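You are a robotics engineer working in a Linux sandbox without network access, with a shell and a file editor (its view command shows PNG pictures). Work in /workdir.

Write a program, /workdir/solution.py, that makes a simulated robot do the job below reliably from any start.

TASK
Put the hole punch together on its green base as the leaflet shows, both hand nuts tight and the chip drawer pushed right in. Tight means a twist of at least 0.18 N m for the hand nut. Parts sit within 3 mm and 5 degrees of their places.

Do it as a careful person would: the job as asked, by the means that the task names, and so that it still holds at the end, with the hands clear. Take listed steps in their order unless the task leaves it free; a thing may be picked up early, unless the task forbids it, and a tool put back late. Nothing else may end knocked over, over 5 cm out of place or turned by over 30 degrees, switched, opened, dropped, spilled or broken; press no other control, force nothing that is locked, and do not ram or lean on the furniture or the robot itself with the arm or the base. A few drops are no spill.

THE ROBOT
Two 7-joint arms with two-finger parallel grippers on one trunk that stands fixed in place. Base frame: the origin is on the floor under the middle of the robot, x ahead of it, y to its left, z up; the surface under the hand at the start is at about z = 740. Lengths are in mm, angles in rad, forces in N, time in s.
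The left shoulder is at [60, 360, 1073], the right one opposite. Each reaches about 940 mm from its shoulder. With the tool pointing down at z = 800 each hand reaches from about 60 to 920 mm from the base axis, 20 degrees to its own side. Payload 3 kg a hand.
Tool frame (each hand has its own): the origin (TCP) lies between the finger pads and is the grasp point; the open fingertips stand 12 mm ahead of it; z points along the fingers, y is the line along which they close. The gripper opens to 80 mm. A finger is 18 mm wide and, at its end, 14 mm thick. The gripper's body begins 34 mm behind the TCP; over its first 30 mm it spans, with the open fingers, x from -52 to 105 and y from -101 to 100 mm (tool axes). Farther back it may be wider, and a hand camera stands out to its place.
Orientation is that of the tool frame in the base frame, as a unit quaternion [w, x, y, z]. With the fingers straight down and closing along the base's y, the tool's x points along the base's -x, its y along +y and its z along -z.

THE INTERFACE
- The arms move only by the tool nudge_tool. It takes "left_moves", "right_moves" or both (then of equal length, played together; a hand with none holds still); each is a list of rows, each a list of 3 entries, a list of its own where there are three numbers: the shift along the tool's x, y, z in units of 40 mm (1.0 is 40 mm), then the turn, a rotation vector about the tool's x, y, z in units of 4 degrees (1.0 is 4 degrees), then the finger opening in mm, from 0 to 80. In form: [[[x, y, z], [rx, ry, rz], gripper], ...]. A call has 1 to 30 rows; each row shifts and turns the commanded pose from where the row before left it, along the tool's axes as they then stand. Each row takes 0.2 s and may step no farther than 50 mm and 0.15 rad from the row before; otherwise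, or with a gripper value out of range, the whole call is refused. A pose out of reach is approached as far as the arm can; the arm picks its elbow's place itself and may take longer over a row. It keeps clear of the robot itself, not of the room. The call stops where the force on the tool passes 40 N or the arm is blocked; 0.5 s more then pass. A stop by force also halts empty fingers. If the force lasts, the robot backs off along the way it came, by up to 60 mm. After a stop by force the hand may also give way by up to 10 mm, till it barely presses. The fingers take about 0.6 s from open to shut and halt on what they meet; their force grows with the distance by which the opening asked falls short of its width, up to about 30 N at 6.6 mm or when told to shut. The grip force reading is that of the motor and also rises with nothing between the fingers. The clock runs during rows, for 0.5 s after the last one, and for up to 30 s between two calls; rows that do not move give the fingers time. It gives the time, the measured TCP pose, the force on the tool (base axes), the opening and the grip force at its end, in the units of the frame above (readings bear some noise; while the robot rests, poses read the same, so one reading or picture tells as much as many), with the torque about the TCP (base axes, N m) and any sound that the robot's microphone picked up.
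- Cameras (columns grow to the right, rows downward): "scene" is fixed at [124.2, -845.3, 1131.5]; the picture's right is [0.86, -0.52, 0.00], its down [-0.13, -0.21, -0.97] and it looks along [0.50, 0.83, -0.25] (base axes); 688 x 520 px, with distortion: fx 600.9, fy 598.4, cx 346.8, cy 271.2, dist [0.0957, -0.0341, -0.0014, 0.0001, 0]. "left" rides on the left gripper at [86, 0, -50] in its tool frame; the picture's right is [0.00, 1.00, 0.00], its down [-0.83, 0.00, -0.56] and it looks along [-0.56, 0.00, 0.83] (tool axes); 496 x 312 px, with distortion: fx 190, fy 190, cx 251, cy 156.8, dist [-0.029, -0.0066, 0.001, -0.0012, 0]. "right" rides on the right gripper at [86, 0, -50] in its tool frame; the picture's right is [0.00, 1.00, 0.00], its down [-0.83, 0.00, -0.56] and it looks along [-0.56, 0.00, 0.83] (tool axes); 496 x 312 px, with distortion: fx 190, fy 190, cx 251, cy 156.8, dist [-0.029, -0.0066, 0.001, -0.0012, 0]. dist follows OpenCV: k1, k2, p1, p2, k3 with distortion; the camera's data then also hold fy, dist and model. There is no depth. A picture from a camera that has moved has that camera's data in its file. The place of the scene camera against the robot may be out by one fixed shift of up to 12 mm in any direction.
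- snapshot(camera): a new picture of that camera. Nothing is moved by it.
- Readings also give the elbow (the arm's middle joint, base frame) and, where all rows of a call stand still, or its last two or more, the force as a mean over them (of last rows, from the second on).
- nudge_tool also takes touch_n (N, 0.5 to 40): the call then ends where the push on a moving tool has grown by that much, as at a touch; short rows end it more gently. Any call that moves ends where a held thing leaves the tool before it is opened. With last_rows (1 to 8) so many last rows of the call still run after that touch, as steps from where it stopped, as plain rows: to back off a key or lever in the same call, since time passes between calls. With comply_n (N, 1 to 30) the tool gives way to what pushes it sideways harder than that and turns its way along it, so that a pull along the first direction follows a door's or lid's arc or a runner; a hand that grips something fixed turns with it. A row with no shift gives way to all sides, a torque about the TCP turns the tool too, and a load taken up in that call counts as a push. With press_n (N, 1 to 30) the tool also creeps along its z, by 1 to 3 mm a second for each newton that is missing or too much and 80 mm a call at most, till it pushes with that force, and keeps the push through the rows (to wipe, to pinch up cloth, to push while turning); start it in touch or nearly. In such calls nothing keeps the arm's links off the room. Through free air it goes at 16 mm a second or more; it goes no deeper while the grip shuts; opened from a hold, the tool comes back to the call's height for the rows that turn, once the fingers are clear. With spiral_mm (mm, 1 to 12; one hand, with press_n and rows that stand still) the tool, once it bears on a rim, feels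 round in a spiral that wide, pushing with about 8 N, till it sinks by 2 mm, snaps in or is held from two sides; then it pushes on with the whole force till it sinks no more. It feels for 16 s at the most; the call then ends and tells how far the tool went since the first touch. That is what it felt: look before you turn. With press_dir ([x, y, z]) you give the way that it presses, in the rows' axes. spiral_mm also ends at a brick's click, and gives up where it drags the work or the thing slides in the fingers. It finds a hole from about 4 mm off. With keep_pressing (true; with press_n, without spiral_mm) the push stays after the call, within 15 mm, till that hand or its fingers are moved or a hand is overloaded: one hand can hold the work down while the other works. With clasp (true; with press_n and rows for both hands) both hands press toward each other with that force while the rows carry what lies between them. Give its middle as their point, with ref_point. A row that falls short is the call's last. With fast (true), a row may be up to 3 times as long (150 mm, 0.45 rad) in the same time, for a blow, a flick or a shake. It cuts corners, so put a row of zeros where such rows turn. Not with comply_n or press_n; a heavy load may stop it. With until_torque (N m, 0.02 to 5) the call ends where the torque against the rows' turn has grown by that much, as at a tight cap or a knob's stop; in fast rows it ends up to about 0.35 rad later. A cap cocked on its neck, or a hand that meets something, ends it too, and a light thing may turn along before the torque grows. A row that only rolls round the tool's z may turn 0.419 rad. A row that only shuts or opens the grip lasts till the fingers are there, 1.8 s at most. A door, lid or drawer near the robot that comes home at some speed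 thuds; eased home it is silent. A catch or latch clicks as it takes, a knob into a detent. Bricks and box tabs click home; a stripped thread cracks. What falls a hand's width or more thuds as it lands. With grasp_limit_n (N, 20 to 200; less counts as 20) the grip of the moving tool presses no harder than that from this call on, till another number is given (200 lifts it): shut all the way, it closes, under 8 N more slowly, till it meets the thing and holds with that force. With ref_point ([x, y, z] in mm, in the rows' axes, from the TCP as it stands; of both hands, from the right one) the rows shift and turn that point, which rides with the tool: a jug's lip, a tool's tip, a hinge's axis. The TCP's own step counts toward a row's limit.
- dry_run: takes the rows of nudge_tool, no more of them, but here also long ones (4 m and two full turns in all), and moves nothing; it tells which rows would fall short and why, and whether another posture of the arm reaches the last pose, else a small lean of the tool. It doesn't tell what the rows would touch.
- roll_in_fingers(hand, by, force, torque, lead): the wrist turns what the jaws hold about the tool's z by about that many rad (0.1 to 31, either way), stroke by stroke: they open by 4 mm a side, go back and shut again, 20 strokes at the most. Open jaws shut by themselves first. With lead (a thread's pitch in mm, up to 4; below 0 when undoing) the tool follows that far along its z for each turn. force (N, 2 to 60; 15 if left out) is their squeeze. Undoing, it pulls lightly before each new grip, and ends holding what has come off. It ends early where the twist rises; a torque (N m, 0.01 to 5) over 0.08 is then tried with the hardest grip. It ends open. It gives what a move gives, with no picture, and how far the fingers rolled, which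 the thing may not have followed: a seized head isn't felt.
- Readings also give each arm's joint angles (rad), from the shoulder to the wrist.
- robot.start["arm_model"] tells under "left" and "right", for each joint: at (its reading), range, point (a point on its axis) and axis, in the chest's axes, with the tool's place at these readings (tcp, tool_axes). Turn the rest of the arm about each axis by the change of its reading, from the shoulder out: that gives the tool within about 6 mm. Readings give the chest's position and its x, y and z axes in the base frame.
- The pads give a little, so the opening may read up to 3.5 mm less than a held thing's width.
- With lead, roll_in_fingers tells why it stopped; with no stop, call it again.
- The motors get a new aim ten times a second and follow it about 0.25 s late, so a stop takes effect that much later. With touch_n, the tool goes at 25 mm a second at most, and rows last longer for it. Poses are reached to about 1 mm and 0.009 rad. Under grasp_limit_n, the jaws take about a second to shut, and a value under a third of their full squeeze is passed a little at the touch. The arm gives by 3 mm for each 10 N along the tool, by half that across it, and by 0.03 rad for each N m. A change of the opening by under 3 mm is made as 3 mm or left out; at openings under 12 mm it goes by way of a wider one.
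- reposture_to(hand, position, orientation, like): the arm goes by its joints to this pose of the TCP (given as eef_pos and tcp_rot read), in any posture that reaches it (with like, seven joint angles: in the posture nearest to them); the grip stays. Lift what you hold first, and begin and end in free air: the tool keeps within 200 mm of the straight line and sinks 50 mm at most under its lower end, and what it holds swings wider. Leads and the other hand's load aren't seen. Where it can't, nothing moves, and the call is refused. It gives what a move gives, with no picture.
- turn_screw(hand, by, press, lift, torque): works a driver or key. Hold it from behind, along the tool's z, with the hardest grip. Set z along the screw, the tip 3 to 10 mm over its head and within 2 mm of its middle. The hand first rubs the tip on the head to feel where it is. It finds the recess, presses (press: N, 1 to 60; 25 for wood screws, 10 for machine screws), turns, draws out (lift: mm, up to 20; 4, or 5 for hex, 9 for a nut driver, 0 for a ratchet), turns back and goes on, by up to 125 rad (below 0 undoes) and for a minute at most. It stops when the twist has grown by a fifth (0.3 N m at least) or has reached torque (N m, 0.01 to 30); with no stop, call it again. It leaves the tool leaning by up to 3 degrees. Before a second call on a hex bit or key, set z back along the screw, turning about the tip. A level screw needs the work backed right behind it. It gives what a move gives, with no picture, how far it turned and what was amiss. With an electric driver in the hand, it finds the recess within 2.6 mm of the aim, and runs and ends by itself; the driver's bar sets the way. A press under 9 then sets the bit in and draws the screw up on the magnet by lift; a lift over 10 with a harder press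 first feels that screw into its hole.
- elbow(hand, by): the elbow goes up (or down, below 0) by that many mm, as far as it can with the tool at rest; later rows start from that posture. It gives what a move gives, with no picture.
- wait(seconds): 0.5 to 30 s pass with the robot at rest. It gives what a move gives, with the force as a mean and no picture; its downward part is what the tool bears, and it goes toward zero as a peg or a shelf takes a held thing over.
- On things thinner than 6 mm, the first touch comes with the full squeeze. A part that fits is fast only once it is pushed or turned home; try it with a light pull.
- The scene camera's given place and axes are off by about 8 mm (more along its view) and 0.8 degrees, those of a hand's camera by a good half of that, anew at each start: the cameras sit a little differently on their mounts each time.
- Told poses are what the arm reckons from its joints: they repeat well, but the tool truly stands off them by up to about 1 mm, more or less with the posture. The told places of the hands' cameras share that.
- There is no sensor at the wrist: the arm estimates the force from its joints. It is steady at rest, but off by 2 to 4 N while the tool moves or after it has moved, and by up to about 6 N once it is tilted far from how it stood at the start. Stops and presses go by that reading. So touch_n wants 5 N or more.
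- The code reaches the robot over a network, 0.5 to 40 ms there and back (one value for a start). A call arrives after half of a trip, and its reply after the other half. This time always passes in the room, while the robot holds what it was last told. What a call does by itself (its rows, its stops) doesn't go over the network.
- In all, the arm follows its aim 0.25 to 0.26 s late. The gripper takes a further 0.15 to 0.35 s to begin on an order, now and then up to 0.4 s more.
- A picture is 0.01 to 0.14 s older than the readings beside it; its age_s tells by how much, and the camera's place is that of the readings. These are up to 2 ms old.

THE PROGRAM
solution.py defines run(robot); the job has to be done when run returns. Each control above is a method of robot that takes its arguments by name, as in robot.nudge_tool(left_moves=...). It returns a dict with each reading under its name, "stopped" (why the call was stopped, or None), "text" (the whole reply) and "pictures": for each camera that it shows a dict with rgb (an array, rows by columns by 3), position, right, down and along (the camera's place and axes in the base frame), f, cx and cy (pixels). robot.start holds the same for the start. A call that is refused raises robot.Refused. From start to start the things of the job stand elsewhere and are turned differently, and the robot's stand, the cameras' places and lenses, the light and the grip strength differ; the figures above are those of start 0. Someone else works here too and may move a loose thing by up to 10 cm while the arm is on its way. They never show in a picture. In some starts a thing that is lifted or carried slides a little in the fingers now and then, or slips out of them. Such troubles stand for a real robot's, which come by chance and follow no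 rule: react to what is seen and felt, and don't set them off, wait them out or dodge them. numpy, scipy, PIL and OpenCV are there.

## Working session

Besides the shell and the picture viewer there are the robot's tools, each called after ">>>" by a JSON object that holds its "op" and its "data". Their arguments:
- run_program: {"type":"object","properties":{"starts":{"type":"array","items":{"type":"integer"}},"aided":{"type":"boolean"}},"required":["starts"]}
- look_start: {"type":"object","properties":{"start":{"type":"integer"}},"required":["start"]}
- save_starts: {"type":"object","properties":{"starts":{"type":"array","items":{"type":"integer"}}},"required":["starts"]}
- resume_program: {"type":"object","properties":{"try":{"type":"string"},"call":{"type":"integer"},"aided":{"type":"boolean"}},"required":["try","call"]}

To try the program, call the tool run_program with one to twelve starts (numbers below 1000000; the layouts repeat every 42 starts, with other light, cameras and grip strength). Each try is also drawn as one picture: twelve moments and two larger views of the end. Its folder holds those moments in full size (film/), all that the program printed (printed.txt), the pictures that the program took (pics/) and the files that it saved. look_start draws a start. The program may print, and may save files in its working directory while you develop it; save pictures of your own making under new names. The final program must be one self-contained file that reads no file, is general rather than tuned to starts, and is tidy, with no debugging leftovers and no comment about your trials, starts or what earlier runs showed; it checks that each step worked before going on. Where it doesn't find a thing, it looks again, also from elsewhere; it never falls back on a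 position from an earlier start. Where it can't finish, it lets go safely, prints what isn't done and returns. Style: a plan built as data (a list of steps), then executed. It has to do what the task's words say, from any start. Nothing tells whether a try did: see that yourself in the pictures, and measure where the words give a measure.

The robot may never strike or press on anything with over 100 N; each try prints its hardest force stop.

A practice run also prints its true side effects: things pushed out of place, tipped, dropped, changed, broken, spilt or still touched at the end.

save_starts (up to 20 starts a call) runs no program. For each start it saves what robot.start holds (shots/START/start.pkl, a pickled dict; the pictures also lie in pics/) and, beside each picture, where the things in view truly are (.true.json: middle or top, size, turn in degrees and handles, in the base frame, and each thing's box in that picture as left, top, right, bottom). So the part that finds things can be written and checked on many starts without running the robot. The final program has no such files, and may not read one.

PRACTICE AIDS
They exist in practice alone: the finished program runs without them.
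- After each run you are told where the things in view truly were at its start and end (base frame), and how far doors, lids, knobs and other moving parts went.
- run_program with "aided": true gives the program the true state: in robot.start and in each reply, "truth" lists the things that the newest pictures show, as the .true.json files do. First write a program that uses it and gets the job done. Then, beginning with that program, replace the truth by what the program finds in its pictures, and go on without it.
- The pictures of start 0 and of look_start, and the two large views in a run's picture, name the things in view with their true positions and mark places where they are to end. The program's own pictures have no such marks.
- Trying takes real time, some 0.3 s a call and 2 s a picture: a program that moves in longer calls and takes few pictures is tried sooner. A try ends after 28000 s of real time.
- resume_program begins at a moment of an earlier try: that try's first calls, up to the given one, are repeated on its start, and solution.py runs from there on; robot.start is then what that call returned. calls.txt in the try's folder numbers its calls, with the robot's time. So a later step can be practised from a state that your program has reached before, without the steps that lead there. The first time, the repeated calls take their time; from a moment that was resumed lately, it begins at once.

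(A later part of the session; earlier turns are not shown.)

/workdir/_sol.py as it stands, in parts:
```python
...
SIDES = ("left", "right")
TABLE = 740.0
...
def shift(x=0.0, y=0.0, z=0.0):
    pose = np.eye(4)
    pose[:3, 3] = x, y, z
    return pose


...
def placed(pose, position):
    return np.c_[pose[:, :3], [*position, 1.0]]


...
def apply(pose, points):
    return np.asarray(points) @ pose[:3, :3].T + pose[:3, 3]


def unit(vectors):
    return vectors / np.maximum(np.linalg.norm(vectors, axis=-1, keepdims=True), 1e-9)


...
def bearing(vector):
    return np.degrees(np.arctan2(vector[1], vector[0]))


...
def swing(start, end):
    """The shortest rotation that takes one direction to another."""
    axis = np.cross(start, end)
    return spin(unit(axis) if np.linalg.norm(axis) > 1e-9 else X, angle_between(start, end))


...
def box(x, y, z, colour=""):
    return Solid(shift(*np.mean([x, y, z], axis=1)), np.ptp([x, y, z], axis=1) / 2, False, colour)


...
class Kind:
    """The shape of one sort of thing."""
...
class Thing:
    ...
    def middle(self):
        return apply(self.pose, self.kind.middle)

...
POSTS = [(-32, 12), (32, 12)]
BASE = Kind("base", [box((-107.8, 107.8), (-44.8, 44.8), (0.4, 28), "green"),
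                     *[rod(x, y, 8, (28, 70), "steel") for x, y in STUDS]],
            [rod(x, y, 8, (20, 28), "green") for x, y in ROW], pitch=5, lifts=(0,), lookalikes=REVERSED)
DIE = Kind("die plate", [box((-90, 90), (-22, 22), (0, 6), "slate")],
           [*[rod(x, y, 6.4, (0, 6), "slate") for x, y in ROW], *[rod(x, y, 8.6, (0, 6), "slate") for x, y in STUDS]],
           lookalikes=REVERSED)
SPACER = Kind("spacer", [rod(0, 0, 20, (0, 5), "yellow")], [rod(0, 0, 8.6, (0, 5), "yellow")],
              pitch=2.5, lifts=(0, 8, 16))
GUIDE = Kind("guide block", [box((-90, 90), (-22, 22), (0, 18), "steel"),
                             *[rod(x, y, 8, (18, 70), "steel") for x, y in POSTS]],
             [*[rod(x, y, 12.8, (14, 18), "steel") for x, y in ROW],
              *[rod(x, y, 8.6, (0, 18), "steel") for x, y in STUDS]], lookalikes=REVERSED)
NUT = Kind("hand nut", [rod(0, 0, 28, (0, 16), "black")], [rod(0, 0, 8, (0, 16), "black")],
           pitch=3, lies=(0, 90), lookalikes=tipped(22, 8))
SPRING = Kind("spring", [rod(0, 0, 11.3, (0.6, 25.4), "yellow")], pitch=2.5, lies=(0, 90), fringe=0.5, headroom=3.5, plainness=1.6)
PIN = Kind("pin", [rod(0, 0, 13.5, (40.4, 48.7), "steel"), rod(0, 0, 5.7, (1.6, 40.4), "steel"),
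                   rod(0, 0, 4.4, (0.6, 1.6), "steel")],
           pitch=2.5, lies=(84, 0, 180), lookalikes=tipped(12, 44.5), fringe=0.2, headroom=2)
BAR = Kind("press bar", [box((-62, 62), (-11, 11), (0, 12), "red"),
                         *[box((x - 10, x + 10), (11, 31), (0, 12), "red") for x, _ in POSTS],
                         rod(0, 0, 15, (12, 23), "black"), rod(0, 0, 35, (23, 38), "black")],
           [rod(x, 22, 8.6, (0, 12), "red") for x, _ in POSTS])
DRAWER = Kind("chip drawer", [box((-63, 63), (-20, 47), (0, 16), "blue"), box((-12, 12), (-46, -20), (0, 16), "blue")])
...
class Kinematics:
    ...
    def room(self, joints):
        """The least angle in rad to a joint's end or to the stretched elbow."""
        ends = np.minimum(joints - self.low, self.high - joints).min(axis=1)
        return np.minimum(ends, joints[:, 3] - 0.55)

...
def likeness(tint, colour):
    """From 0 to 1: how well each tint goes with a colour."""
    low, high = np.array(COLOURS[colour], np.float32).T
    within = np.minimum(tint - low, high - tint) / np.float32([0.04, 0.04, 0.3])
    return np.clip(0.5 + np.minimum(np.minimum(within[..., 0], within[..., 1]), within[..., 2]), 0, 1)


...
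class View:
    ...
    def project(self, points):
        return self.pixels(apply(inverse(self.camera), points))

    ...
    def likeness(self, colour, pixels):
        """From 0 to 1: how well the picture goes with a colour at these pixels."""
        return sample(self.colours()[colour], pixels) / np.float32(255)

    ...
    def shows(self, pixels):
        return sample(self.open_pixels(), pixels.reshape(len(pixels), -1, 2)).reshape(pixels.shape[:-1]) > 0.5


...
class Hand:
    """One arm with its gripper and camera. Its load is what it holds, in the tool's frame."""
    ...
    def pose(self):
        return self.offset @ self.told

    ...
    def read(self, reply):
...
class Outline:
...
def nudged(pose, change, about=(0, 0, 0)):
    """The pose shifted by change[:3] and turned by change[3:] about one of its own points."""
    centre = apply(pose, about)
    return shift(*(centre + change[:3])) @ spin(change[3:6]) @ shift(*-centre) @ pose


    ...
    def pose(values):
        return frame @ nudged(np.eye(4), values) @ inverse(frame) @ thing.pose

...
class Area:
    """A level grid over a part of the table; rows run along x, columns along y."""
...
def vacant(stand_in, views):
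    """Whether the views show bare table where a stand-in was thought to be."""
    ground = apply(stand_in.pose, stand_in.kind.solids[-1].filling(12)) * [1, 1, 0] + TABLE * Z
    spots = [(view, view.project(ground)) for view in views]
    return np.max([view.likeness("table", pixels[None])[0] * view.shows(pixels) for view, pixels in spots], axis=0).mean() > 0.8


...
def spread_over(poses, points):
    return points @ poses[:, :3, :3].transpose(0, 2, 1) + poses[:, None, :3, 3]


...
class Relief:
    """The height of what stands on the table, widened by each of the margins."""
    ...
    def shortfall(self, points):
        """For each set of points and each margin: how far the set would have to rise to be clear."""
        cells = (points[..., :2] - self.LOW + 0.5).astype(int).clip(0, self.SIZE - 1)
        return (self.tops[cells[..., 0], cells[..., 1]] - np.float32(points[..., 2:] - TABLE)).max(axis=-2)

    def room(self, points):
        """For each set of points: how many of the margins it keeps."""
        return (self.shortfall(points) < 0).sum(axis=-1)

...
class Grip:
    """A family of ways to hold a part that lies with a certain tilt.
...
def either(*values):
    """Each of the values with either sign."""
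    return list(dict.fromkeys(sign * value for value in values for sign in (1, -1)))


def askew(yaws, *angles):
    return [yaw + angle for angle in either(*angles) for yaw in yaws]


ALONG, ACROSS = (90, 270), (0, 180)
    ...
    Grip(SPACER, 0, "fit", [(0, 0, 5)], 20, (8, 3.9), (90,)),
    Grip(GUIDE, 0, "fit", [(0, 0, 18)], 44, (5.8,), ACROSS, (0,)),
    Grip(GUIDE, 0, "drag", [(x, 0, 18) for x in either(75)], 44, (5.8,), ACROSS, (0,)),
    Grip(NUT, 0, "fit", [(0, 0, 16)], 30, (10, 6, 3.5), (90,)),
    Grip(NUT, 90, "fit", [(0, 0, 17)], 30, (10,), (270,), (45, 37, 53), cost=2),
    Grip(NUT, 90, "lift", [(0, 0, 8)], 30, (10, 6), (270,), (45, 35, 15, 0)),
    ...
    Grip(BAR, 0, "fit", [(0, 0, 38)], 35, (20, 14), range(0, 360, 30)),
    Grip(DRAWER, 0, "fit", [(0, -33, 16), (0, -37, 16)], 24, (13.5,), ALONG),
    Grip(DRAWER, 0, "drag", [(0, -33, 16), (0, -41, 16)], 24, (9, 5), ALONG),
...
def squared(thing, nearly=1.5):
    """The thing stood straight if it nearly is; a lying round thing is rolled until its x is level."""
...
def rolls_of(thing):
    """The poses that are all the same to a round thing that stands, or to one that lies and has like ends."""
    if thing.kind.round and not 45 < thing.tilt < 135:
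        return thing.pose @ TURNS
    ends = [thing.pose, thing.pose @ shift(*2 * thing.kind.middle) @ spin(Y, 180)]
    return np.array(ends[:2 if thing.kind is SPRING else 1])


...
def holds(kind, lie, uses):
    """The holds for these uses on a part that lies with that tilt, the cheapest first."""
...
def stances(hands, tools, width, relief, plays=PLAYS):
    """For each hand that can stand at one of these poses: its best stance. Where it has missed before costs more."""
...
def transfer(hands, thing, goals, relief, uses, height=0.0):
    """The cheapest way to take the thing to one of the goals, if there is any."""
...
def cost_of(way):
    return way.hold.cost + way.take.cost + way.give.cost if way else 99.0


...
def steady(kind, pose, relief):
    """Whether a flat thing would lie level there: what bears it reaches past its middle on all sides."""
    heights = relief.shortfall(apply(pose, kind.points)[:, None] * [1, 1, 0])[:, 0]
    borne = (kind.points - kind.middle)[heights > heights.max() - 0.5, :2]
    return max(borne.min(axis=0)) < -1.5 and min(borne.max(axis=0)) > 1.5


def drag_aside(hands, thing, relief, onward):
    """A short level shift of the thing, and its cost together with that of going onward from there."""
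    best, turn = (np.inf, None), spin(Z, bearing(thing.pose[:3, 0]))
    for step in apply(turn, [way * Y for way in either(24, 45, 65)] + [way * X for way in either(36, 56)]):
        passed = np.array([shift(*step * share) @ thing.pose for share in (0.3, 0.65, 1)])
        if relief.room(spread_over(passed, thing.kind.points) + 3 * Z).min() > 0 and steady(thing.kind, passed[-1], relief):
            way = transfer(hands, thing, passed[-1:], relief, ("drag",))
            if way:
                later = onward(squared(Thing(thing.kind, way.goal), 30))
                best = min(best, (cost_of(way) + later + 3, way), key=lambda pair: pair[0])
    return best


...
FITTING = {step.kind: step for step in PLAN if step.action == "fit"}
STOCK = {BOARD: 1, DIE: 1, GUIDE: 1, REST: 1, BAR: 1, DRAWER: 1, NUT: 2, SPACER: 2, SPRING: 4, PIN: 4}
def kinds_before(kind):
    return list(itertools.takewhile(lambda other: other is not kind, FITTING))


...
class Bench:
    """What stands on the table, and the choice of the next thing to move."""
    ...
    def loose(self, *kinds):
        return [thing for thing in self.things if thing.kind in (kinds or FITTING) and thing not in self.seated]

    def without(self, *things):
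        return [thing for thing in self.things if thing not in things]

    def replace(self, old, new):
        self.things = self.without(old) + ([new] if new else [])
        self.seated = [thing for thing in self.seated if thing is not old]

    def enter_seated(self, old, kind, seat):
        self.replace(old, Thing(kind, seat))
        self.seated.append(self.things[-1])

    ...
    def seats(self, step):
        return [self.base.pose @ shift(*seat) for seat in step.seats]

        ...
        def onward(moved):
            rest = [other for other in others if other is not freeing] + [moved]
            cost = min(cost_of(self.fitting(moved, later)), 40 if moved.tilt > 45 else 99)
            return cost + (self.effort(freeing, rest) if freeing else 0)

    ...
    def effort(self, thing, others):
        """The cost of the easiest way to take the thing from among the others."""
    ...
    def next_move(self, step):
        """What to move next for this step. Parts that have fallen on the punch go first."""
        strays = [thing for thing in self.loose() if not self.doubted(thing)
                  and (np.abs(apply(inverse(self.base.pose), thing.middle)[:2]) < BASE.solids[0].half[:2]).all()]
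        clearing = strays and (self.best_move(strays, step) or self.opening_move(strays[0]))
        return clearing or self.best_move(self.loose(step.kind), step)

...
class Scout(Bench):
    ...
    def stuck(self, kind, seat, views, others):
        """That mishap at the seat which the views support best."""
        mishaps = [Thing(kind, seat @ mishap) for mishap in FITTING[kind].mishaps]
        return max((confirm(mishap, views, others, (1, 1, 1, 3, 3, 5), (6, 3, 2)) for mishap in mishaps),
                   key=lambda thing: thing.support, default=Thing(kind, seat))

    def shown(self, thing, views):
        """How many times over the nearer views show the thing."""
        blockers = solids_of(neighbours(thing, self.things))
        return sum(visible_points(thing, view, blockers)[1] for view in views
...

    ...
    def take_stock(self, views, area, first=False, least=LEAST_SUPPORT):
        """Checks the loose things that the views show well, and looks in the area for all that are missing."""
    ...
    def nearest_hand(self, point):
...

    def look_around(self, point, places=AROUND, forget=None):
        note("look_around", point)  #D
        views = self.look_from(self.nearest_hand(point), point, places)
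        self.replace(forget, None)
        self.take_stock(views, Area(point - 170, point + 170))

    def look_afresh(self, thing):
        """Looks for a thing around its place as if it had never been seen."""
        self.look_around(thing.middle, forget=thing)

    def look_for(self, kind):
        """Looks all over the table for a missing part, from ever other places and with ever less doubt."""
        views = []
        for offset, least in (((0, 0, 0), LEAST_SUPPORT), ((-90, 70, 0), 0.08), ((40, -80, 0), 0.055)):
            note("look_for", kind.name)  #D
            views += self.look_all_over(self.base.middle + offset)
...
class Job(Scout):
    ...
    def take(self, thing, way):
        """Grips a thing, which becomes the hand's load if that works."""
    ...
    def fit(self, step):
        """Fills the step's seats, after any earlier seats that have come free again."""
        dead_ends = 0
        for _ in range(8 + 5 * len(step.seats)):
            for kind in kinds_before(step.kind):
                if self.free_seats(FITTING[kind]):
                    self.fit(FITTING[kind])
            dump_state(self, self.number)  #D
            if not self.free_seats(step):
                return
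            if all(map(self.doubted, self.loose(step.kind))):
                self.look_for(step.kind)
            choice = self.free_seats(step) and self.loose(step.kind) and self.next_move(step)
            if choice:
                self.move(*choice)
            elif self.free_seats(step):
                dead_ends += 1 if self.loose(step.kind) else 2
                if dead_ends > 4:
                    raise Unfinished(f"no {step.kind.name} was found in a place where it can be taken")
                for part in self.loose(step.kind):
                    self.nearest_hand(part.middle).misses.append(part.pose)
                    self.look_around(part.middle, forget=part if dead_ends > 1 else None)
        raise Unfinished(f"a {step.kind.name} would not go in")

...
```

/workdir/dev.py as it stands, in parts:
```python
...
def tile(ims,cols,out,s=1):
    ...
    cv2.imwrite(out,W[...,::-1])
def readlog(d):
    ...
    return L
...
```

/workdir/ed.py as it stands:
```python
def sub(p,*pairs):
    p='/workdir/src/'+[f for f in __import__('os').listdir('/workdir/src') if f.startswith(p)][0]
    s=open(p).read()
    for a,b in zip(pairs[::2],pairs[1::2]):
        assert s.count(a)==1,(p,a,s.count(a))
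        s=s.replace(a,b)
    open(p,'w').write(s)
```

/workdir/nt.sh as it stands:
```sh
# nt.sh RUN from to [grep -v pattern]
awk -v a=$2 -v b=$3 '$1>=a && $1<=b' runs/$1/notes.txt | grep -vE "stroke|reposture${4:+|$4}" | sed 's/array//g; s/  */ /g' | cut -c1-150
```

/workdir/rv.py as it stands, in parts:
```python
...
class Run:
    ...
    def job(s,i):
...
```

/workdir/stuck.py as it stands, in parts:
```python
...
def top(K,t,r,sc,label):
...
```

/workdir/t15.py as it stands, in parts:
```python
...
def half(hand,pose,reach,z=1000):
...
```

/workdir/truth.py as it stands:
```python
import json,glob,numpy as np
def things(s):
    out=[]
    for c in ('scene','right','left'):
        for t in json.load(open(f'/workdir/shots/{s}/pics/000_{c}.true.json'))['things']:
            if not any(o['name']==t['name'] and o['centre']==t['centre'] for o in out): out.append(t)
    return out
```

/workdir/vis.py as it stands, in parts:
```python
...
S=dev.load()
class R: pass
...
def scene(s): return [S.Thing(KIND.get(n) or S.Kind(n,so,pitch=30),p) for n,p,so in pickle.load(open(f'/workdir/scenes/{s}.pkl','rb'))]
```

View /workdir/v/a.png

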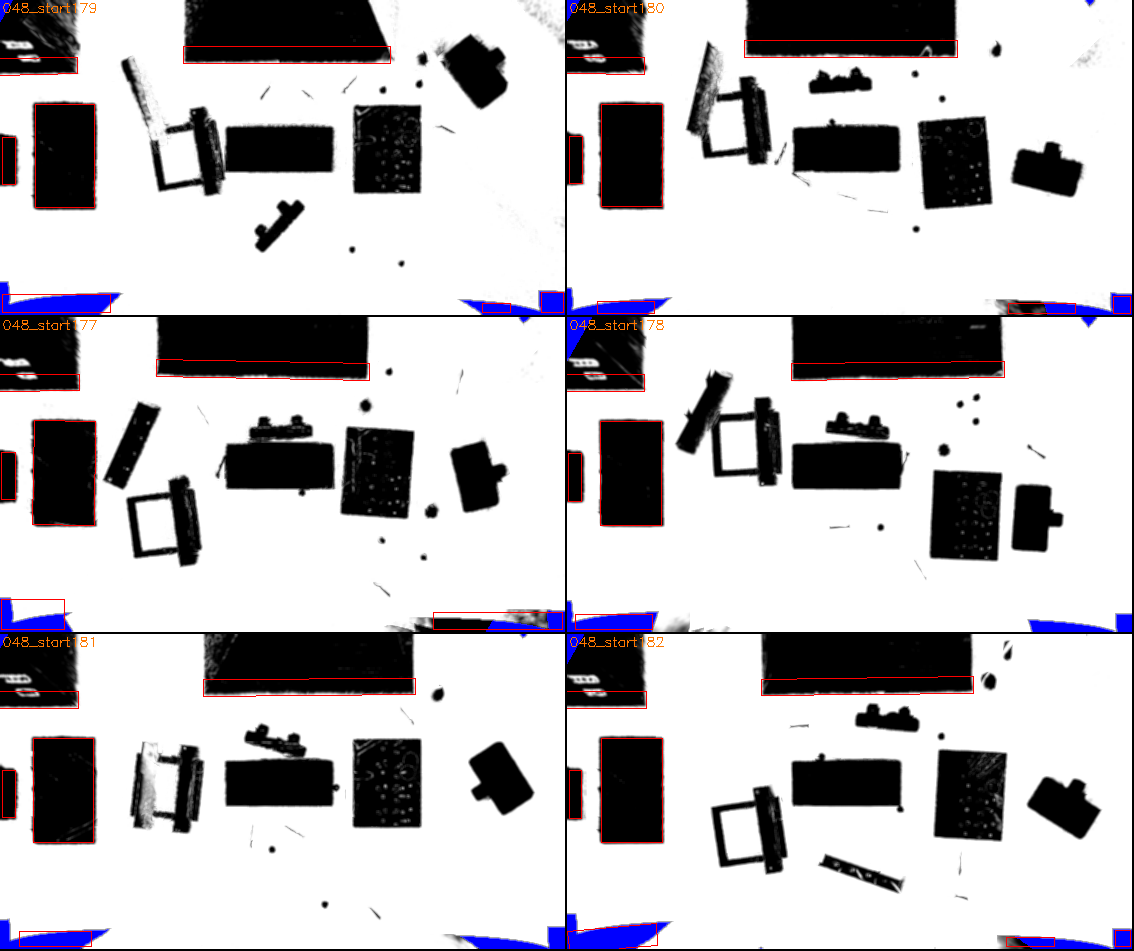

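```bash
cd /workdir && export OMP_NUM_THREADS=1 OPENBLAS_NUM_THREADS=1 && python - <<'E'
from ed import sub
sub('45','''    spots = [(view, view.project(ground)) for view in views]
    return np.max([view.likeness("table", pixels[None])[0] * view.shows(pixels) for view, pixels in spots], axis=0).mean() > 0.8
''','''    bare, shown = np.zeros((2, len(ground)))
    for view in views:
        pixels = view.project(ground)
        bare += view.likeness("table", pixels[None])[0] * view.shows(pixels)
        shown += view.shows(pixels)
    return (bare / shown.clip(1)).mean() > 0.88
''')
sub('70','''        self.take_stock(views, Area(point - 170, point + 170))

''','''        self.take_stock(views, Area(point - 170, point + 170))
        return views

    def look_for_a_way(self, part, afresh):
        """Looks again at a part that cannot be taken, and at what seems to be in the way."""
        self.nearest_hand(part.middle).misses.append(part.pose)
        views = self.look_around(part.middle, forget=part if afresh else None)
        stand_ins = [thing for thing in self.things if thing.kind not in (BASE, *STOCK)]
        self.things = self.without(*[thing for thing in stand_ins if vacant(thing, views)])

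''')
sub('80','''                    self.nearest_hand(part.middle).misses.append(part.pose)
                    self.look_around(part.middle, forget=part if dead_ends > 1 else None)
''','''                    self.look_for_a_way(part, afresh=dead_ends > 1)
''')
E
sh nt.sh 048_start180 100 200 "refit|sits|off|correction|in hand" | head -30; ls runs/048_start180 | grep state | tr '\n' ' '
cat > t20.py <<'E'
from rv import *
import stuck
r=Run('048_start180'); j=r.job(150)
d=j.loose(GUIDE)[0]
print(d.middle,d.tilt,bearing(d.pose[:3,0]),d.pose.round(2))
for t in j.things:
    if t not in j.seated and np.linalg.norm(t.middle-d.middle)<330: print(t.kind.name,t.middle.round(),round(bearing(t.pose[:3,0])), [s.half.round() for s in t.kind.solids] if t.kind.name in('tray','leaflet') else '')
print('effort',j.effort(d,j.without(d)), j.effort(d,[]))
for uses in (('fit',),('drag',)):
  for h in holds(GUIDE,12,uses):
    a=stances(j.hands,rolls_of(squared(d))@h.tool,h.width,Relief(j.without(d))); b=stances(j.hands,rolls_of(squared(d))@h.tool,h.width,Relief([]))
    print(uses,round(h.cost,1),apply(d.pose@h.tool,0*Z).round(),[(k.side,round(v.cost,1)) for k,v in a.items()],[(k.side,round(v.cost,1)) for k,v in b.items()])
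im=stuck.top(j.without(d),d,200,1.2,'')
dev.tile([im]+[r.L[i][2]['pictures'][r.L[i][1]['camera']]['rgb'] for i in range(149,158) if r.L[i][0]=='snapshot'][:3],2,'v/a.png')
E
python t20.py
```

```text
100 MOVE pin lift left [620.1 90.6 745.3] -> [530.1 50.6 742.7] w 17 25.0 29.0 cost 4 1 0
104 at grip [ 0.2 0.4 -0.2] 
105 width 15.0 [-2.1 -1.4 1.3]
111 MOVE pin lift left [671.8 131.2 745.3] -> [408.9 -37.6 742.7] w 9 21.0 21.0 cost 3 1 0
116 at grip [-0.2 -0. -0.7] 
117 width 7.8 [ 0.2 -1.1 1.8]
124 MOVE pin lift right [587.7 0.8 745.4] -> [433.9 37.9 742.7] w 14 26.0 26.0 cost 0 0 0
129 at grip [0.2 0.1 0.6] 
130 width 12.6 [0. 0.4 1.7]
136 STEP set the guide block on the spacers
136 MOVE guide block fit left [792.3 278. 782.1] -> [680.1 0.1 779. ] w 44 56.0 56.0 cost 0 1 0
141 look_around [792.3 278. 782.1]
148 stuck guide block 0.00 [680.1 0.1 814. ] tilt 0
148 found guide block 1 (0, 8) (([848., 305., 779.]), 0.34)
148 look_around [848.4 304.8 779. ]
154 look_around [848.5 305. 779.4]
160 stuck guide block 0.00 [680.1 0.1 814. ] tilt 0
160 found guide block 1 (0, 8) (([848., 305., 779.]), 0.31)
160 look_around [848.1 304.7 779.3]
166 stuck guide block 0.00 [680.1 0.1 814. ] tilt 0
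166 found guide block 1 (0, 8) (([848., 305., 779.]), 0.32)
166 found guide block 1 (28, 34, 57)
166 look_for guide block
state_0.pkl state_136.pkl state_148.pkl state_154.pkl state_160.pkl state_166.pkl state_276.pkl state_34.pkl state_51.pkl state_66.pkl state_80.pkl [848.37 304.8  779.  ] 10.969130544340903 164.67679214914764 [[ -0.96  -0.26   0.05 846.79]
 [  0.26  -0.95   0.18 298.33]
 [ -0.01   0.19   0.98 744.64]
 [  0.     0.     0.     1.  ]]
slat rest [730. 224. 744.] 6 
tray [668. 430. 756.] 0 [array([103.,  61.,   4.]), array([84., 42., 16.])]
tray [660. 542. 756.] 90 [array([13., 47.,  4.]), array([ 5., 28., 16.])]
leaflet [971. 483. 852.] -90 [array([ 79., 170.,  52.]), array([79., 16.,  8.])]
press bar [814.  13. 759.] -87 
guide block [848. 305. 779.] 165 
effort 99.0 3.5939700299130006
('fit',) 0.0 [848. 303. 768.] [] [('left', np.float64(3.6))]
('fit',) 0.0 [848. 303. 768.] [] [('left', np.float64(3.6))]
('drag',) 0.0 [776. 323. 768.] [('left', np.float64(3.3))] [('left', np.float64(3.3))]
('drag',) 0.0 [776. 323. 768.] [('left', np.float64(0.0))] [('left', np.float64(0.0))]
('drag',) 0.5 [920. 283. 769.] [] []
('drag',) 0.5 [920. 283. 769.] [] []
```

View /workdir/v/a.png

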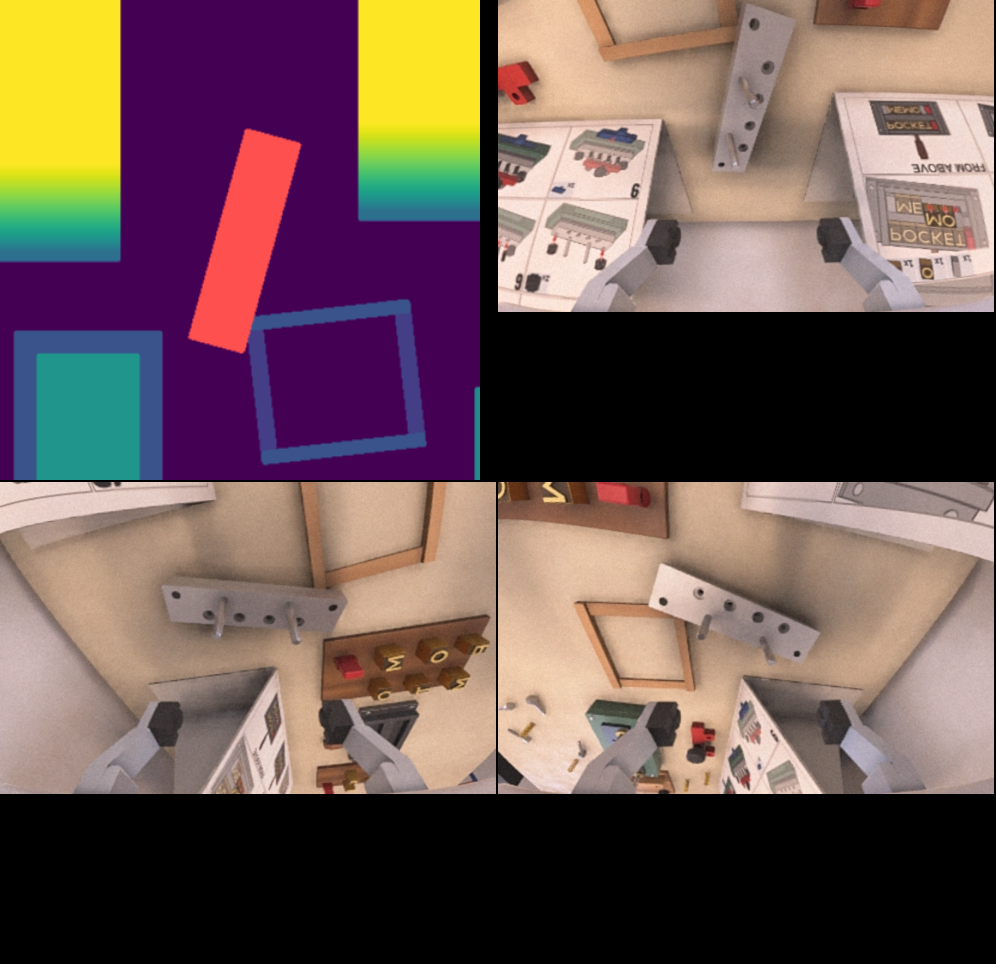

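```bash
cd /workdir && export OMP_NUM_THREADS=1 OPENBLAS_NUM_THREADS=1 && cat pl.py; cat > t24.py <<'E'
import re,glob,numpy as np,dev
for d in sorted(glob.glob('runs/04[68]_start*'))[:8]:
    L=dev.readlog(d); lines=open(d+'/notes.txt').read().split('\n'); out=[]
    for k,l in enumerate(lines):
        m=re.match(r'(\d+) +MOVE (die plate|guide block|press bar|chip drawer) fit (\w+)',l)
        if m:
            w=next((x for x in lines[k+1:k+6] if 'width' in x),None)
            if w:
                n=int(w.split()[0]); s=m[3]
                f=[L[i][2].get(s+'_wrist_force') for i in range(n-1,n+4)]
                out.append((m[2],[round(x[2],1) for x in f if x]))
    print(d,out)
E
python t24.py
```

```text
from vis import *
globals().update({k:v for k,v in S.__dict__.items() if k[0]!='_'})
def one(s):
    L=dev.readlog(glob.glob(f'runs/*_start{4200+s}')[0]); r=R(); r.start=L[0][2]; B=Bench([Hand(r,k) for k in SIDES])
    B.things=scene(s); B.base=b=B.things[0]; out=[]; t0=time.time()
    for t in B.things:
        if t.kind.name=='clutter': t.kind=Kind('tray',[box(*np.outer(np.maximum(t.kind.solids[0].half[:2]*2-i,10),[-.5,.5]),(0,h)) for i,h in ((6,8),(44,33))],pitch=30)
    def do(t,w,fits,tag=''):
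        B.things.remove(t); B.things.append(Thing(t.kind,w.goal))
        if fits: B.seated.append(B.things[-1]); B.things[-1].pose=min(B.seats(FITTING[t.kind]),key=lambda x:np.linalg.norm((x-w.goal)[:2,3]))
        if not fits or cost_of(w)>6: out.append('%s%s%s(%.0f+%.0f+%.0f)'%(tag,'' if fits else '%s%d '%(w.hold.use[0].upper(),w.hold.width),t.kind.name[:3],w.hold.cost,w.take.cost,w.give.cost))
    for step in PLAN:
        if step.action=='tighten':
            for t in [t for t in B.seated if t.kind is NUT]: B.enter_seated(t,NUT,shift(z=-7)@t.pose)
        if step.action=='make_room':
            for t in B.loose(NUT,SPRING,PIN,BAR,DRAWER):
                w=B.early_move(t)
                if w: do(t,w,False,'e')
        for tries in range(12 if step.kind else 0):
            if not B.free_seats(step) or not B.loose(step.kind): break
            m=B.next_move(step)
            if m: do(*m); continue
            t=B.loose(step.kind)[0]; B.things.remove(t)
            pickle.dump(([(k.kind.name,k.pose,k.kind.solids) for k in [t]+B.things]),open(f'v/stuck_{s}_{len(out)}.pkl','wb'))
            out.append('STUCK %s %s'%(t.kind.name,np.round(apply(inverse(b.pose),t.middle)))); B.things.append(Thing(t.kind,B.free_seats(step)[0])); B.seated.append(B.things[-1])
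    print(s,'%.0fs'%(time.time()-t0),*out,sep='; ',flush=True)
if __name__=='__main__':
    from multiprocessing import Pool
    cv2.setNumThreads(1)
    Pool(2).map(one,[int(a) for a in sys.argv[1:]] or range(42),1)
runs/046_start164 [('die plate', [1.7, 4.4, -2.0, -2.6]), ('guide block', [4.6, 3.6, -3.3, 0.0]), ('press bar', [2.2, 2.3, -1.9, 0.3]), ('chip drawer', [1.7, 2.7, 0.0, -0.7, 0.0])]
runs/046_start165 [('die plate', [-0.7, 0.1, -4.9, -2.5]), ('guide block', [2.0, 3.0, -4.6, -4.5]), ('press bar', [0.3, 0.0, -1.6, -1.7]), ('chip drawer', [0.3, 2.3, -1.3, -0.7, -0.4])]
runs/046_start166 [('die plate', [2.8, 3.2, -2.0, -1.8]), ('guide block', [4.9, 5.5, 0.0, 0.7, 2.3]), ('guide block', [2.2, 3.0, -1.9, -3.5]), ('press bar', [2.5, 2.5, 0.2, -0.1]), ('chip drawer', [0.2, 1.4, -0.5, -0.2, 0.5])]
runs/046_start167 [('die plate', [1.6, 1.4, -3.5, -2.8]), ('guide block', [0.3, 2.6, -4.9, -4.2]), ('press bar', [-0.4, -0.4, -1.2, -1.7]), ('chip drawer', [-0.6, -0.5, -1.2, -0.4, -0.4])]
runs/046_start168 [('die plate', [1.2, 1.2, -3.7, -3.3]), ('guide block', [3.2, 1.9, -2.7, -3.4]), ('press bar', [0.6, -0.1, -1.6, -1.0]), ('chip drawer', [-1.8, -1.7, -1.5, 1.8, 1.7]), ('chip drawer', [0.6, 0.7, -0.8, -0.4, -0.5])]
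runs/046_start169 [('die plate', [1.8, 1.9, -4.4, -2.5]), ('guide block', [2.7, 2.7, -4.5, -1.4])]
runs/046_start170 [('die plate', [0.5, 0.5, -3.3, -0.7]), ('guide block', [5.2, 6.3, -1.6, -4.1]), ('press bar', [1.2, 1.4, -1.7, -1.5, -1.2]), ('chip drawer', [1.4, 1.5, 1.0, 1.8, 0.9])]
runs/046_start171 [('die plate', [0.9, -0.3, -5.6, -2.9]), ('chip drawer', [0.9, 0.9, -0.3, 0.1, 0.0]), ('guide block', [2.4, 2.9, -5.5, -3.5]), ('press bar', [0.2, 0.7, -1.6, -0.9, -0.7]), ('chip drawer', [1.5, 1.4, -1.3, -1.3, -1.0])]
```

```bash
cd /workdir && export OMP_NUM_THREADS=1 OPENBLAS_NUM_THREADS=1 && grep -n "def scene" -A12 vis.py; cat > pl3.py <<'E'
from vis import *
from scipy.optimize import linprog
globals().update({k:v for k,v in S.__dict__.items() if k[0]!='_'})
KN={'die':DIE,'guide':GUIDE,'bar':BAR,'drawer':DRAWER,'nut':NUT,'spacer':SPACER,'spring':SPRING,'pin':PIN}
def drop(kind,pose,relief):
    """rest a flat thing on the relief; None if it lies on something high"""
    if kind.round and 45<Thing(kind,pose).tilt<135:
        pts=apply(pose,kind.points); h=relief.shortfall(pts[:,None]*[1,1,0]+TABLE*Z)[:,0]
        if h.max()>0.5: return None
        return shift(z=TABLE+kind.fringe-pts[:,2].min())@pose
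    pose=placed(swing(pose[:3,2],Z)@pose,pose[:3,3]); pose[2,3]=TABLE
    loc=kind.points[kind.points[:,2]<kind.points[:,2].min()+.1]; pts=apply(pose,loc)
    h=relief.shortfall(pts[:,None]*[1,1,0]+TABLE*Z)[:,0].clip(0)
    if h.max()>8.6: return None
    if h.max()<.5: return pose
    d=loc[:,:2]-kind.middle[:2]
    r=linprog([1,0,0],A_ub=-np.c_[np.ones(len(d)),d],b_ub=-h,bounds=[(0,9),(-.3,.3),(-.3,.3)]).x
    c=kind.middle*[1,1,0]
    return pose@shift(*c)@shift(z=r[0])@swing(Z,unit(np.array([-r[1],-r[2],1])))@shift(*-c)
def bench(s):
    L=dev.readlog(glob.glob(f'runs/*_start{4200+s}')[0]); r=R(); r.start=L[0][2]; B=Bench([Hand(r,k) for k in SIDES])
    B.things=scene(s); B.base=B.things[0]
    for t in B.things:
        if t.kind.name=='clutter': t.kind=Kind('tray',[box(*np.outer(np.maximum(t.kind.solids[0].half[:2]*2-i,10),[-.5,.5]),(0,h)) for i,h in ((6,8),(44,33))],pitch=30)
    return B
def trial(B,kind,t,pose,tag):
    step=FITTING[kind]; keep=list(B.things),list(B.seated); out=[]; t0=time.time()
    B.replace(t,None)
    for k in kinds_before(kind):
        B.things=B.without(*B.loose(k))
        for seat in B.seats(FITTING[k]): B.enter_seated(None,k,seat)
    B.things=B.without(*B.loose(kind))
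    pose=drop(kind,pose,Relief(B.things))
    if pose is not None:
        t=Thing(kind,pose,.5); B.things.append(t); out.append('%s %s tilt %.0f'%(tag,t.middle[:2].round(),t.tilt)); ok=False
        for n in range(5):
            m=B.next_move(step)
            if not m: break
            p,w,fits=m; out.append('%s %s%d(%.0f+%.0f+%.0f)'%(p.kind.name[:3],'F' if fits else w.hold.use[0].upper(),w.hold.width,w.hold.cost,w.take.cost,w.give.cost))
            if fits: ok=True; break
            B.replace(p,None); g=w.goal if w.hold.use!='drag' else drop(p.kind,w.goal,Relief(B.things))
            B.things.append(Thing(p.kind,w.goal if g is None else g,.5))
        if not ok:
            out.append('STUCK'); t=B.loose(kind)[0]
            pickle.dump(([(k.kind.name,k.pose,k.kind.solids) for k in [t]+B.without(t)]),open(f'v/stuck_{tag}.pkl','wb'))
        print(*out,'%.0fs'%(time.time()-t0),sep='; ',flush=True)
    B.things,B.seated=keep
    return pose is not None
def one(a):
    s,names,N,only=a; B=bench(s)
    for name in names:
        kind=KN[name]; rng=np.random.default_rng(s*100+list(KN).index(name)); n=0
        for k in range(10*N):
            ts=B.loose(kind); t=ts[rng.integers(len(ts))]; a=rng.uniform(0,2*np.pi); d=rng.uniform(35,100)
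            pose=shift(d*np.cos(a),d*np.sin(a))@nudged(t.pose,np.r_[0,0,0,0,0,rng.uniform(-45,45)],kind.middle)
            tag=f'{s}_{name}{k}'
            if only and tag not in only: continue
            n+=trial(B,kind,t,pose,tag)
            if n>=N: break
if __name__=='__main__':
    from multiprocessing import Pool
    cv2.setNumThreads(1); only=sys.argv[3:]
    Pool(2).map(one,[(s,sys.argv[1].split(','),int(sys.argv[2]),only) for s in (sorted({int(o.split('_')[0]) for o in only}) or range(42))],1)
E
rm -f v/stuck_*; time timeout 570 python pl3.py die,guide 5 > pl3.txt 2>&1; wc -l pl3.txt; grep -c STUCK pl3.txt; grep STUCK pl3.txt | head -40; tail -3 pl3.txt
```

```text
57:def scene(s): return [S.Thing(KIND.get(n) or S.Kind(n,so,pitch=30),p) for n,p,so in pickle.load(open(f'/workdir/scenes/{s}.pkl','rb'))]
420 pl3.txt
8
12_guide4 [841. 328.] tilt 3; STUCK; 0s
17_die17 [650. 243.] tilt 4; STUCK; 1s
19_die4 [641. 200.] tilt 12; STUCK; 1s
18_die16 [577. 191.] tilt 17; STUCK; 1s
21_die4 [564. 102.] tilt 12; STUCK; 1s
23_die0 [587. 187.] tilt 4; STUCK; 2s
26_die6 [555. 143.] tilt 10; STUCK; 2s
39_die17 [592. 243.] tilt 14; STUCK; 1s
39_guide4 [566. 401.] tilt 3; gui F44(0+0+0); 0s
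39_guide5 [565. 399.] tilt 2; gui F44(0+0+0); 0s
39_guide6 [621. 421.] tilt 3; gui F44(0+0+0); 0s
real	2m20.827s
user	4m28.904s
sys	0m5.590s
```

```bash
cd /workdir && export OMP_NUM_THREADS=1 OPENBLAS_NUM_THREADS=1 && python stuck.py 170 1 die guide && (time timeout 500 python pl3.py bar,drawer,nut,spacer 3 > pl3b.txt 2>&1); wc -l pl3b.txt; grep STUCK pl3b.txt | head -40
```

```text
504 pl3b.txt
3_nut3 [ 911. -172.] tilt 0; STUCK; 2s
3_spacer2 [ 636. -111.] tilt 0; STUCK; 0s
4_bar11 [808. -25.] tilt 0; STUCK; 1s
4_nut3 [ 948. -322.] tilt 0; STUCK; 4s
12_spacer0 [ 692. -203.] tilt 0; STUCK; 1s
18_spacer5 [ 523. -269.] tilt 21; STUCK; 1s
25_spacer1 [ 554. -256.] tilt 0; STUCK; 0s
34_spacer1 [ 535. -134.] tilt 0; STUCK; 0s
34_spacer2 [ 544. -135.] tilt 0; STUCK; 0s
38_spacer2 [ 507. -108.] tilt 0; STUCK; 0s
38_spacer4 [ 552. -121.] tilt 0; STUCK; 0s
real	2m11.180s
user	4m7.939s
sys	0m1.911s
```

View /workdir/v/a.png

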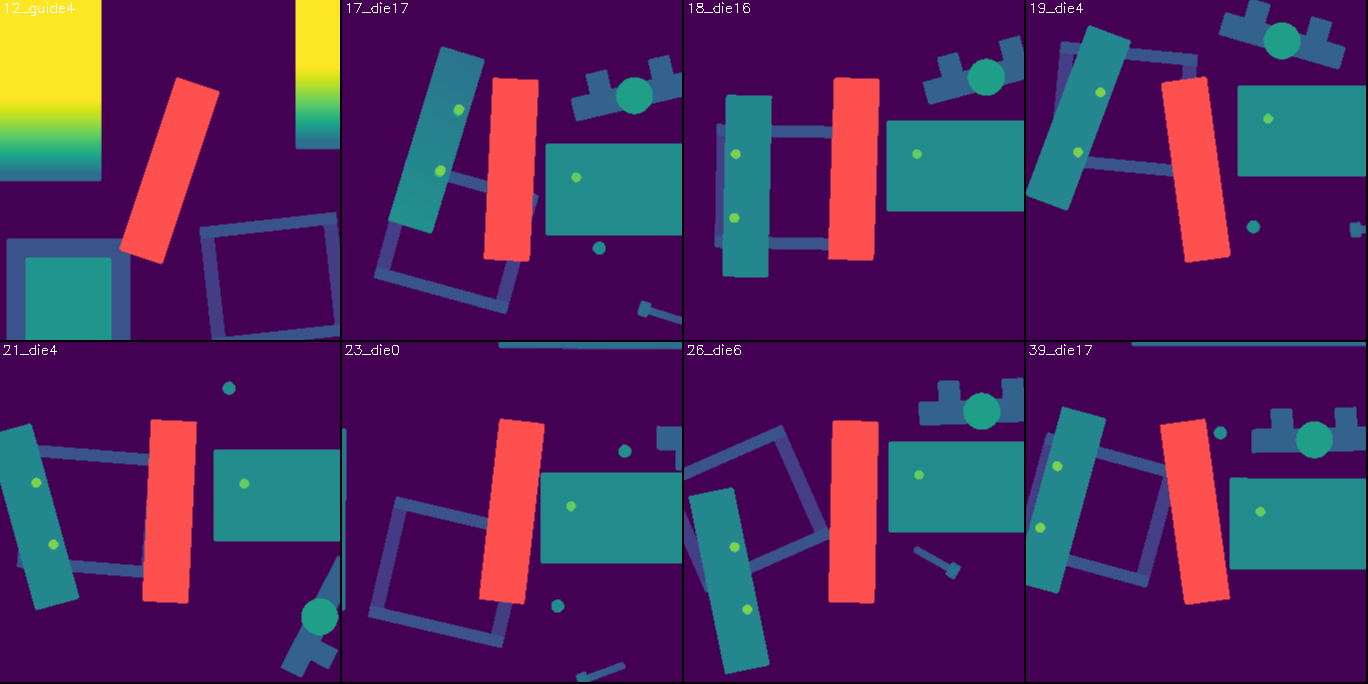

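```bash
cd /workdir && export OMP_NUM_THREADS=1 OPENBLAS_NUM_THREADS=1 && python stuck.py 110 1.25 press hand spacer && echo ok
```

```text
ok
```

View /workdir/v/a.png

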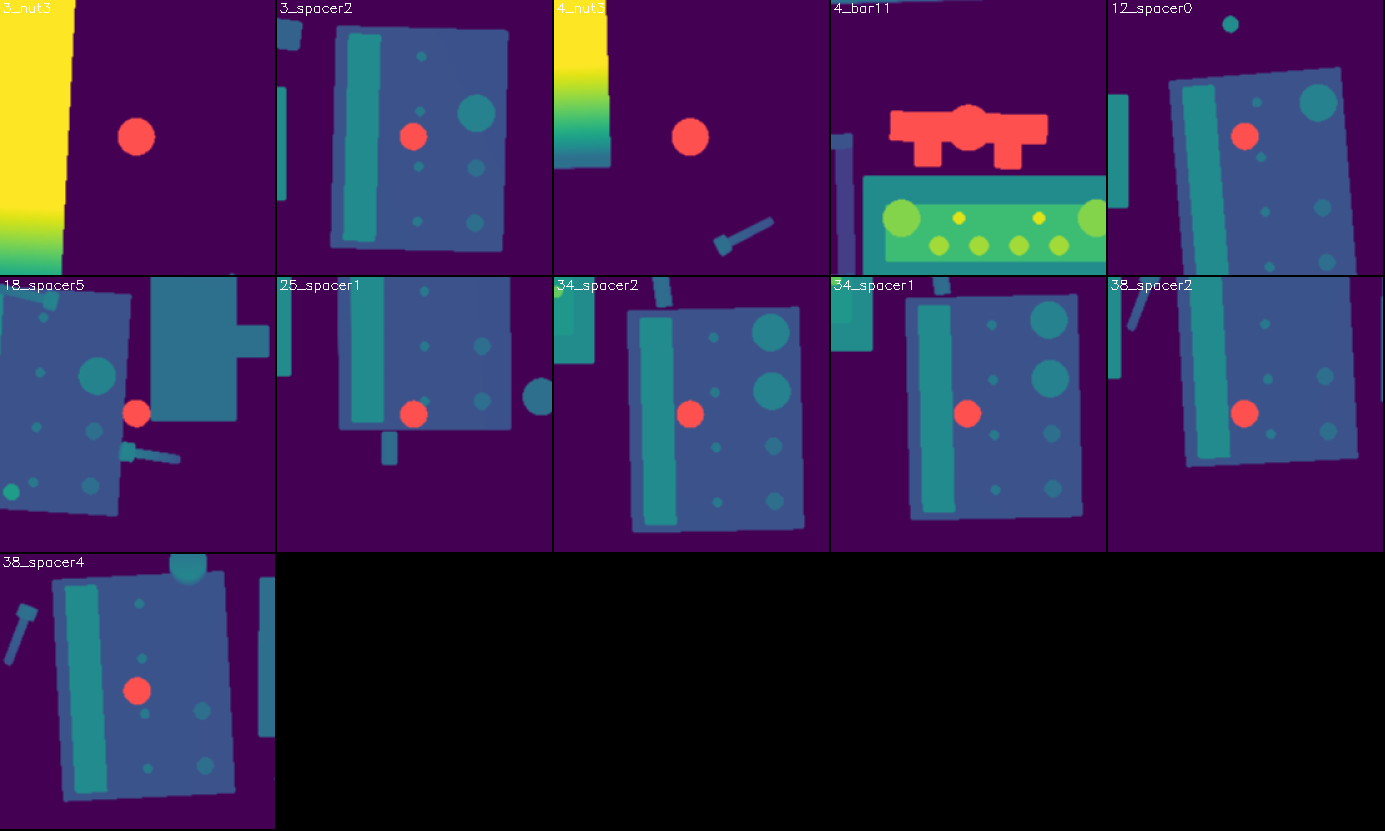

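```bash
cd /workdir && export OMP_NUM_THREADS=1 OPENBLAS_NUM_THREADS=1 && python - <<'E'
from ed import sub
sub('55','''    Grip(GUIDE, 0, "fit"''','''    Grip(SPACER, 0, "lift", [(0, y, 5) for y in either(4, 7)], 20, (3.9,), (90,), either(0, 15, 30, 45), cost=2),
    Grip(GUIDE, 0, "fit"''',
'''    Grip(NUT, 0, "fit", [(0, 0, 16)], 30, (10, 6, 3.5), (90,)),
''','''    Grip(GUIDE, 0, "lift", [(x, y, 70) for x, y in POSTS], 8, (26, 19), askew(ALONG, 0, 25), cost=5),
    Grip(NUT, 0, "fit", [(0, 0, 16)], 30, (10, 6, 3.5), (90,)),
    Grip(NUT, 0, "lift", [(0, y, 16) for y in either(0, 5)], 30, (14, 10), (90,), either(30, 42, 54), cost=2),
''',
'''    Grip(DRAWER, 0, "fit"''','''    Grip(BAR, 0, "lift", [(x, 0, 12) for x in either(53)], 22, (10,), ACROSS, either(0, 15, 30, 45), cost=3),
    Grip(DRAWER, 0, "fit"''',
'''    for step in apply(turn, [way * Y for way in either(24, 45, 65)] + [way * X for way in either(36, 56)]):
        passed = np.array([shift(*step * share) @ thing.pose for share in (0.3, 0.65, 1)])
        if relief.room(spread_over(passed, thing.kind.points) + 3 * Z).min() > 0 and steady(thing.kind, passed[-1], relief):
            way = transfer(hands, thing, passed[-1:], relief, ("drag",))
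            if way:
                later = onward(squared(Thing(thing.kind, way.goal), 30))
                best = min(best, (cost_of(way) + later + 3, way), key=lambda pair: pair[0])
    return best''','''    for step in apply(turn, [way * Y for way in either(24, 45, 65)] + [way * X for way in either(36, 56, 85)]):
        passed = np.array([shift(*step * share) @ thing.pose for share in (0.3, 0.65, 1)])
        climb = relief.shortfall(spread_over(passed, thing.kind.points))[:, 0].max()
        way = climb < 9 and transfer(hands, thing, shift(z=climb * (climb > 3)) @ passed[-1:], relief, ("drag",))
        if way:
            later = onward(squared(Thing(thing.kind, way.goal), 30))
            awkward = 12 * (climb > 3) + 8 * (not steady(thing.kind, passed[-1], relief))
            best = min(best, (cost_of(way) + later + 3 + awkward, way), key=lambda pair: pair[0])
    return best''')
E
grep -n "^MARGINS" src/*.py; rm -f v/stuck_*; python pl3.py die,guide 5 $(grep STUCK pl3.txt | cut -d' ' -f1);  python pl3.py bar,drawer,nut,spacer 3 $(grep STUCK pl3b.txt | cut -d' ' -f1)
```

```text
src/00_head.py:21:MARGINS = (1, 2.3, 3.7, 5.5, 14)
12_guide4 [841. 328.] tilt 3; gui L8(6+0+0); gui F44(0+0+0); 2s
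17_die17 [650. 243.] tilt 4; die D44(2+0+0); die F44(0+0+0); 4s
18_die16 [577. 191.] tilt 17; die D45(5+0+0); die F44(0+0+0); 4s
19_die4 [641. 200.] tilt 12; die D45(4+0+0); die F44(0+1+0); 3s
23_die0 [587. 187.] tilt 4; die D44(3+0+0); die F44(0+0+0); 4s
21_die4 [564. 102.] tilt 12; die D45(5+1+0); die F44(0+0+0); 7s
26_die6 [555. 143.] tilt 10; STUCK; 3s
39_die17 [592. 243.] tilt 14; die D45(6+3+1); die F44(2+0+0); 5s
4_bar11 [808. -25.] tilt 0; STUCK; 3s
3_nut3 [ 911. -172.] tilt 0; STUCK; 4s
4_nut3 [ 948. -322.] tilt 0; han L30(4+3+0); han F30(0+0+0); 3s
12_spacer0 [ 692. -203.] tilt 0; spa L20(3+4+0); spa F20(2+0+0); 2s
3_spacer2 [ 636. -111.] tilt 0; spa L20(5+3+0); spa F20(2+0+0); 4s
25_spacer1 [ 554. -256.] tilt 0; spa L20(2+3+0); spa F20(2+0+0); 3s
34_spacer1 [ 535. -134.] tilt 0; spa L20(2+3+0); spa F20(2+0+0); 2s
34_spacer2 [ 544. -135.] tilt 0; spa L20(3+7+0); spa F20(2+0+0); 3s
38_spacer2 [ 507. -108.] tilt 0; spa L20(2+7+0); spa F20(2+0+0); 2s
38_spacer4 [ 552. -121.] tilt 0; spa L20(4+6+0); spa F20(2+0+0); 4s
18_spacer5 [ 523. -269.] tilt 21; chi F24(0+0+0); spa L20(4+3+0); spa F20(2+0+0); 32s
```

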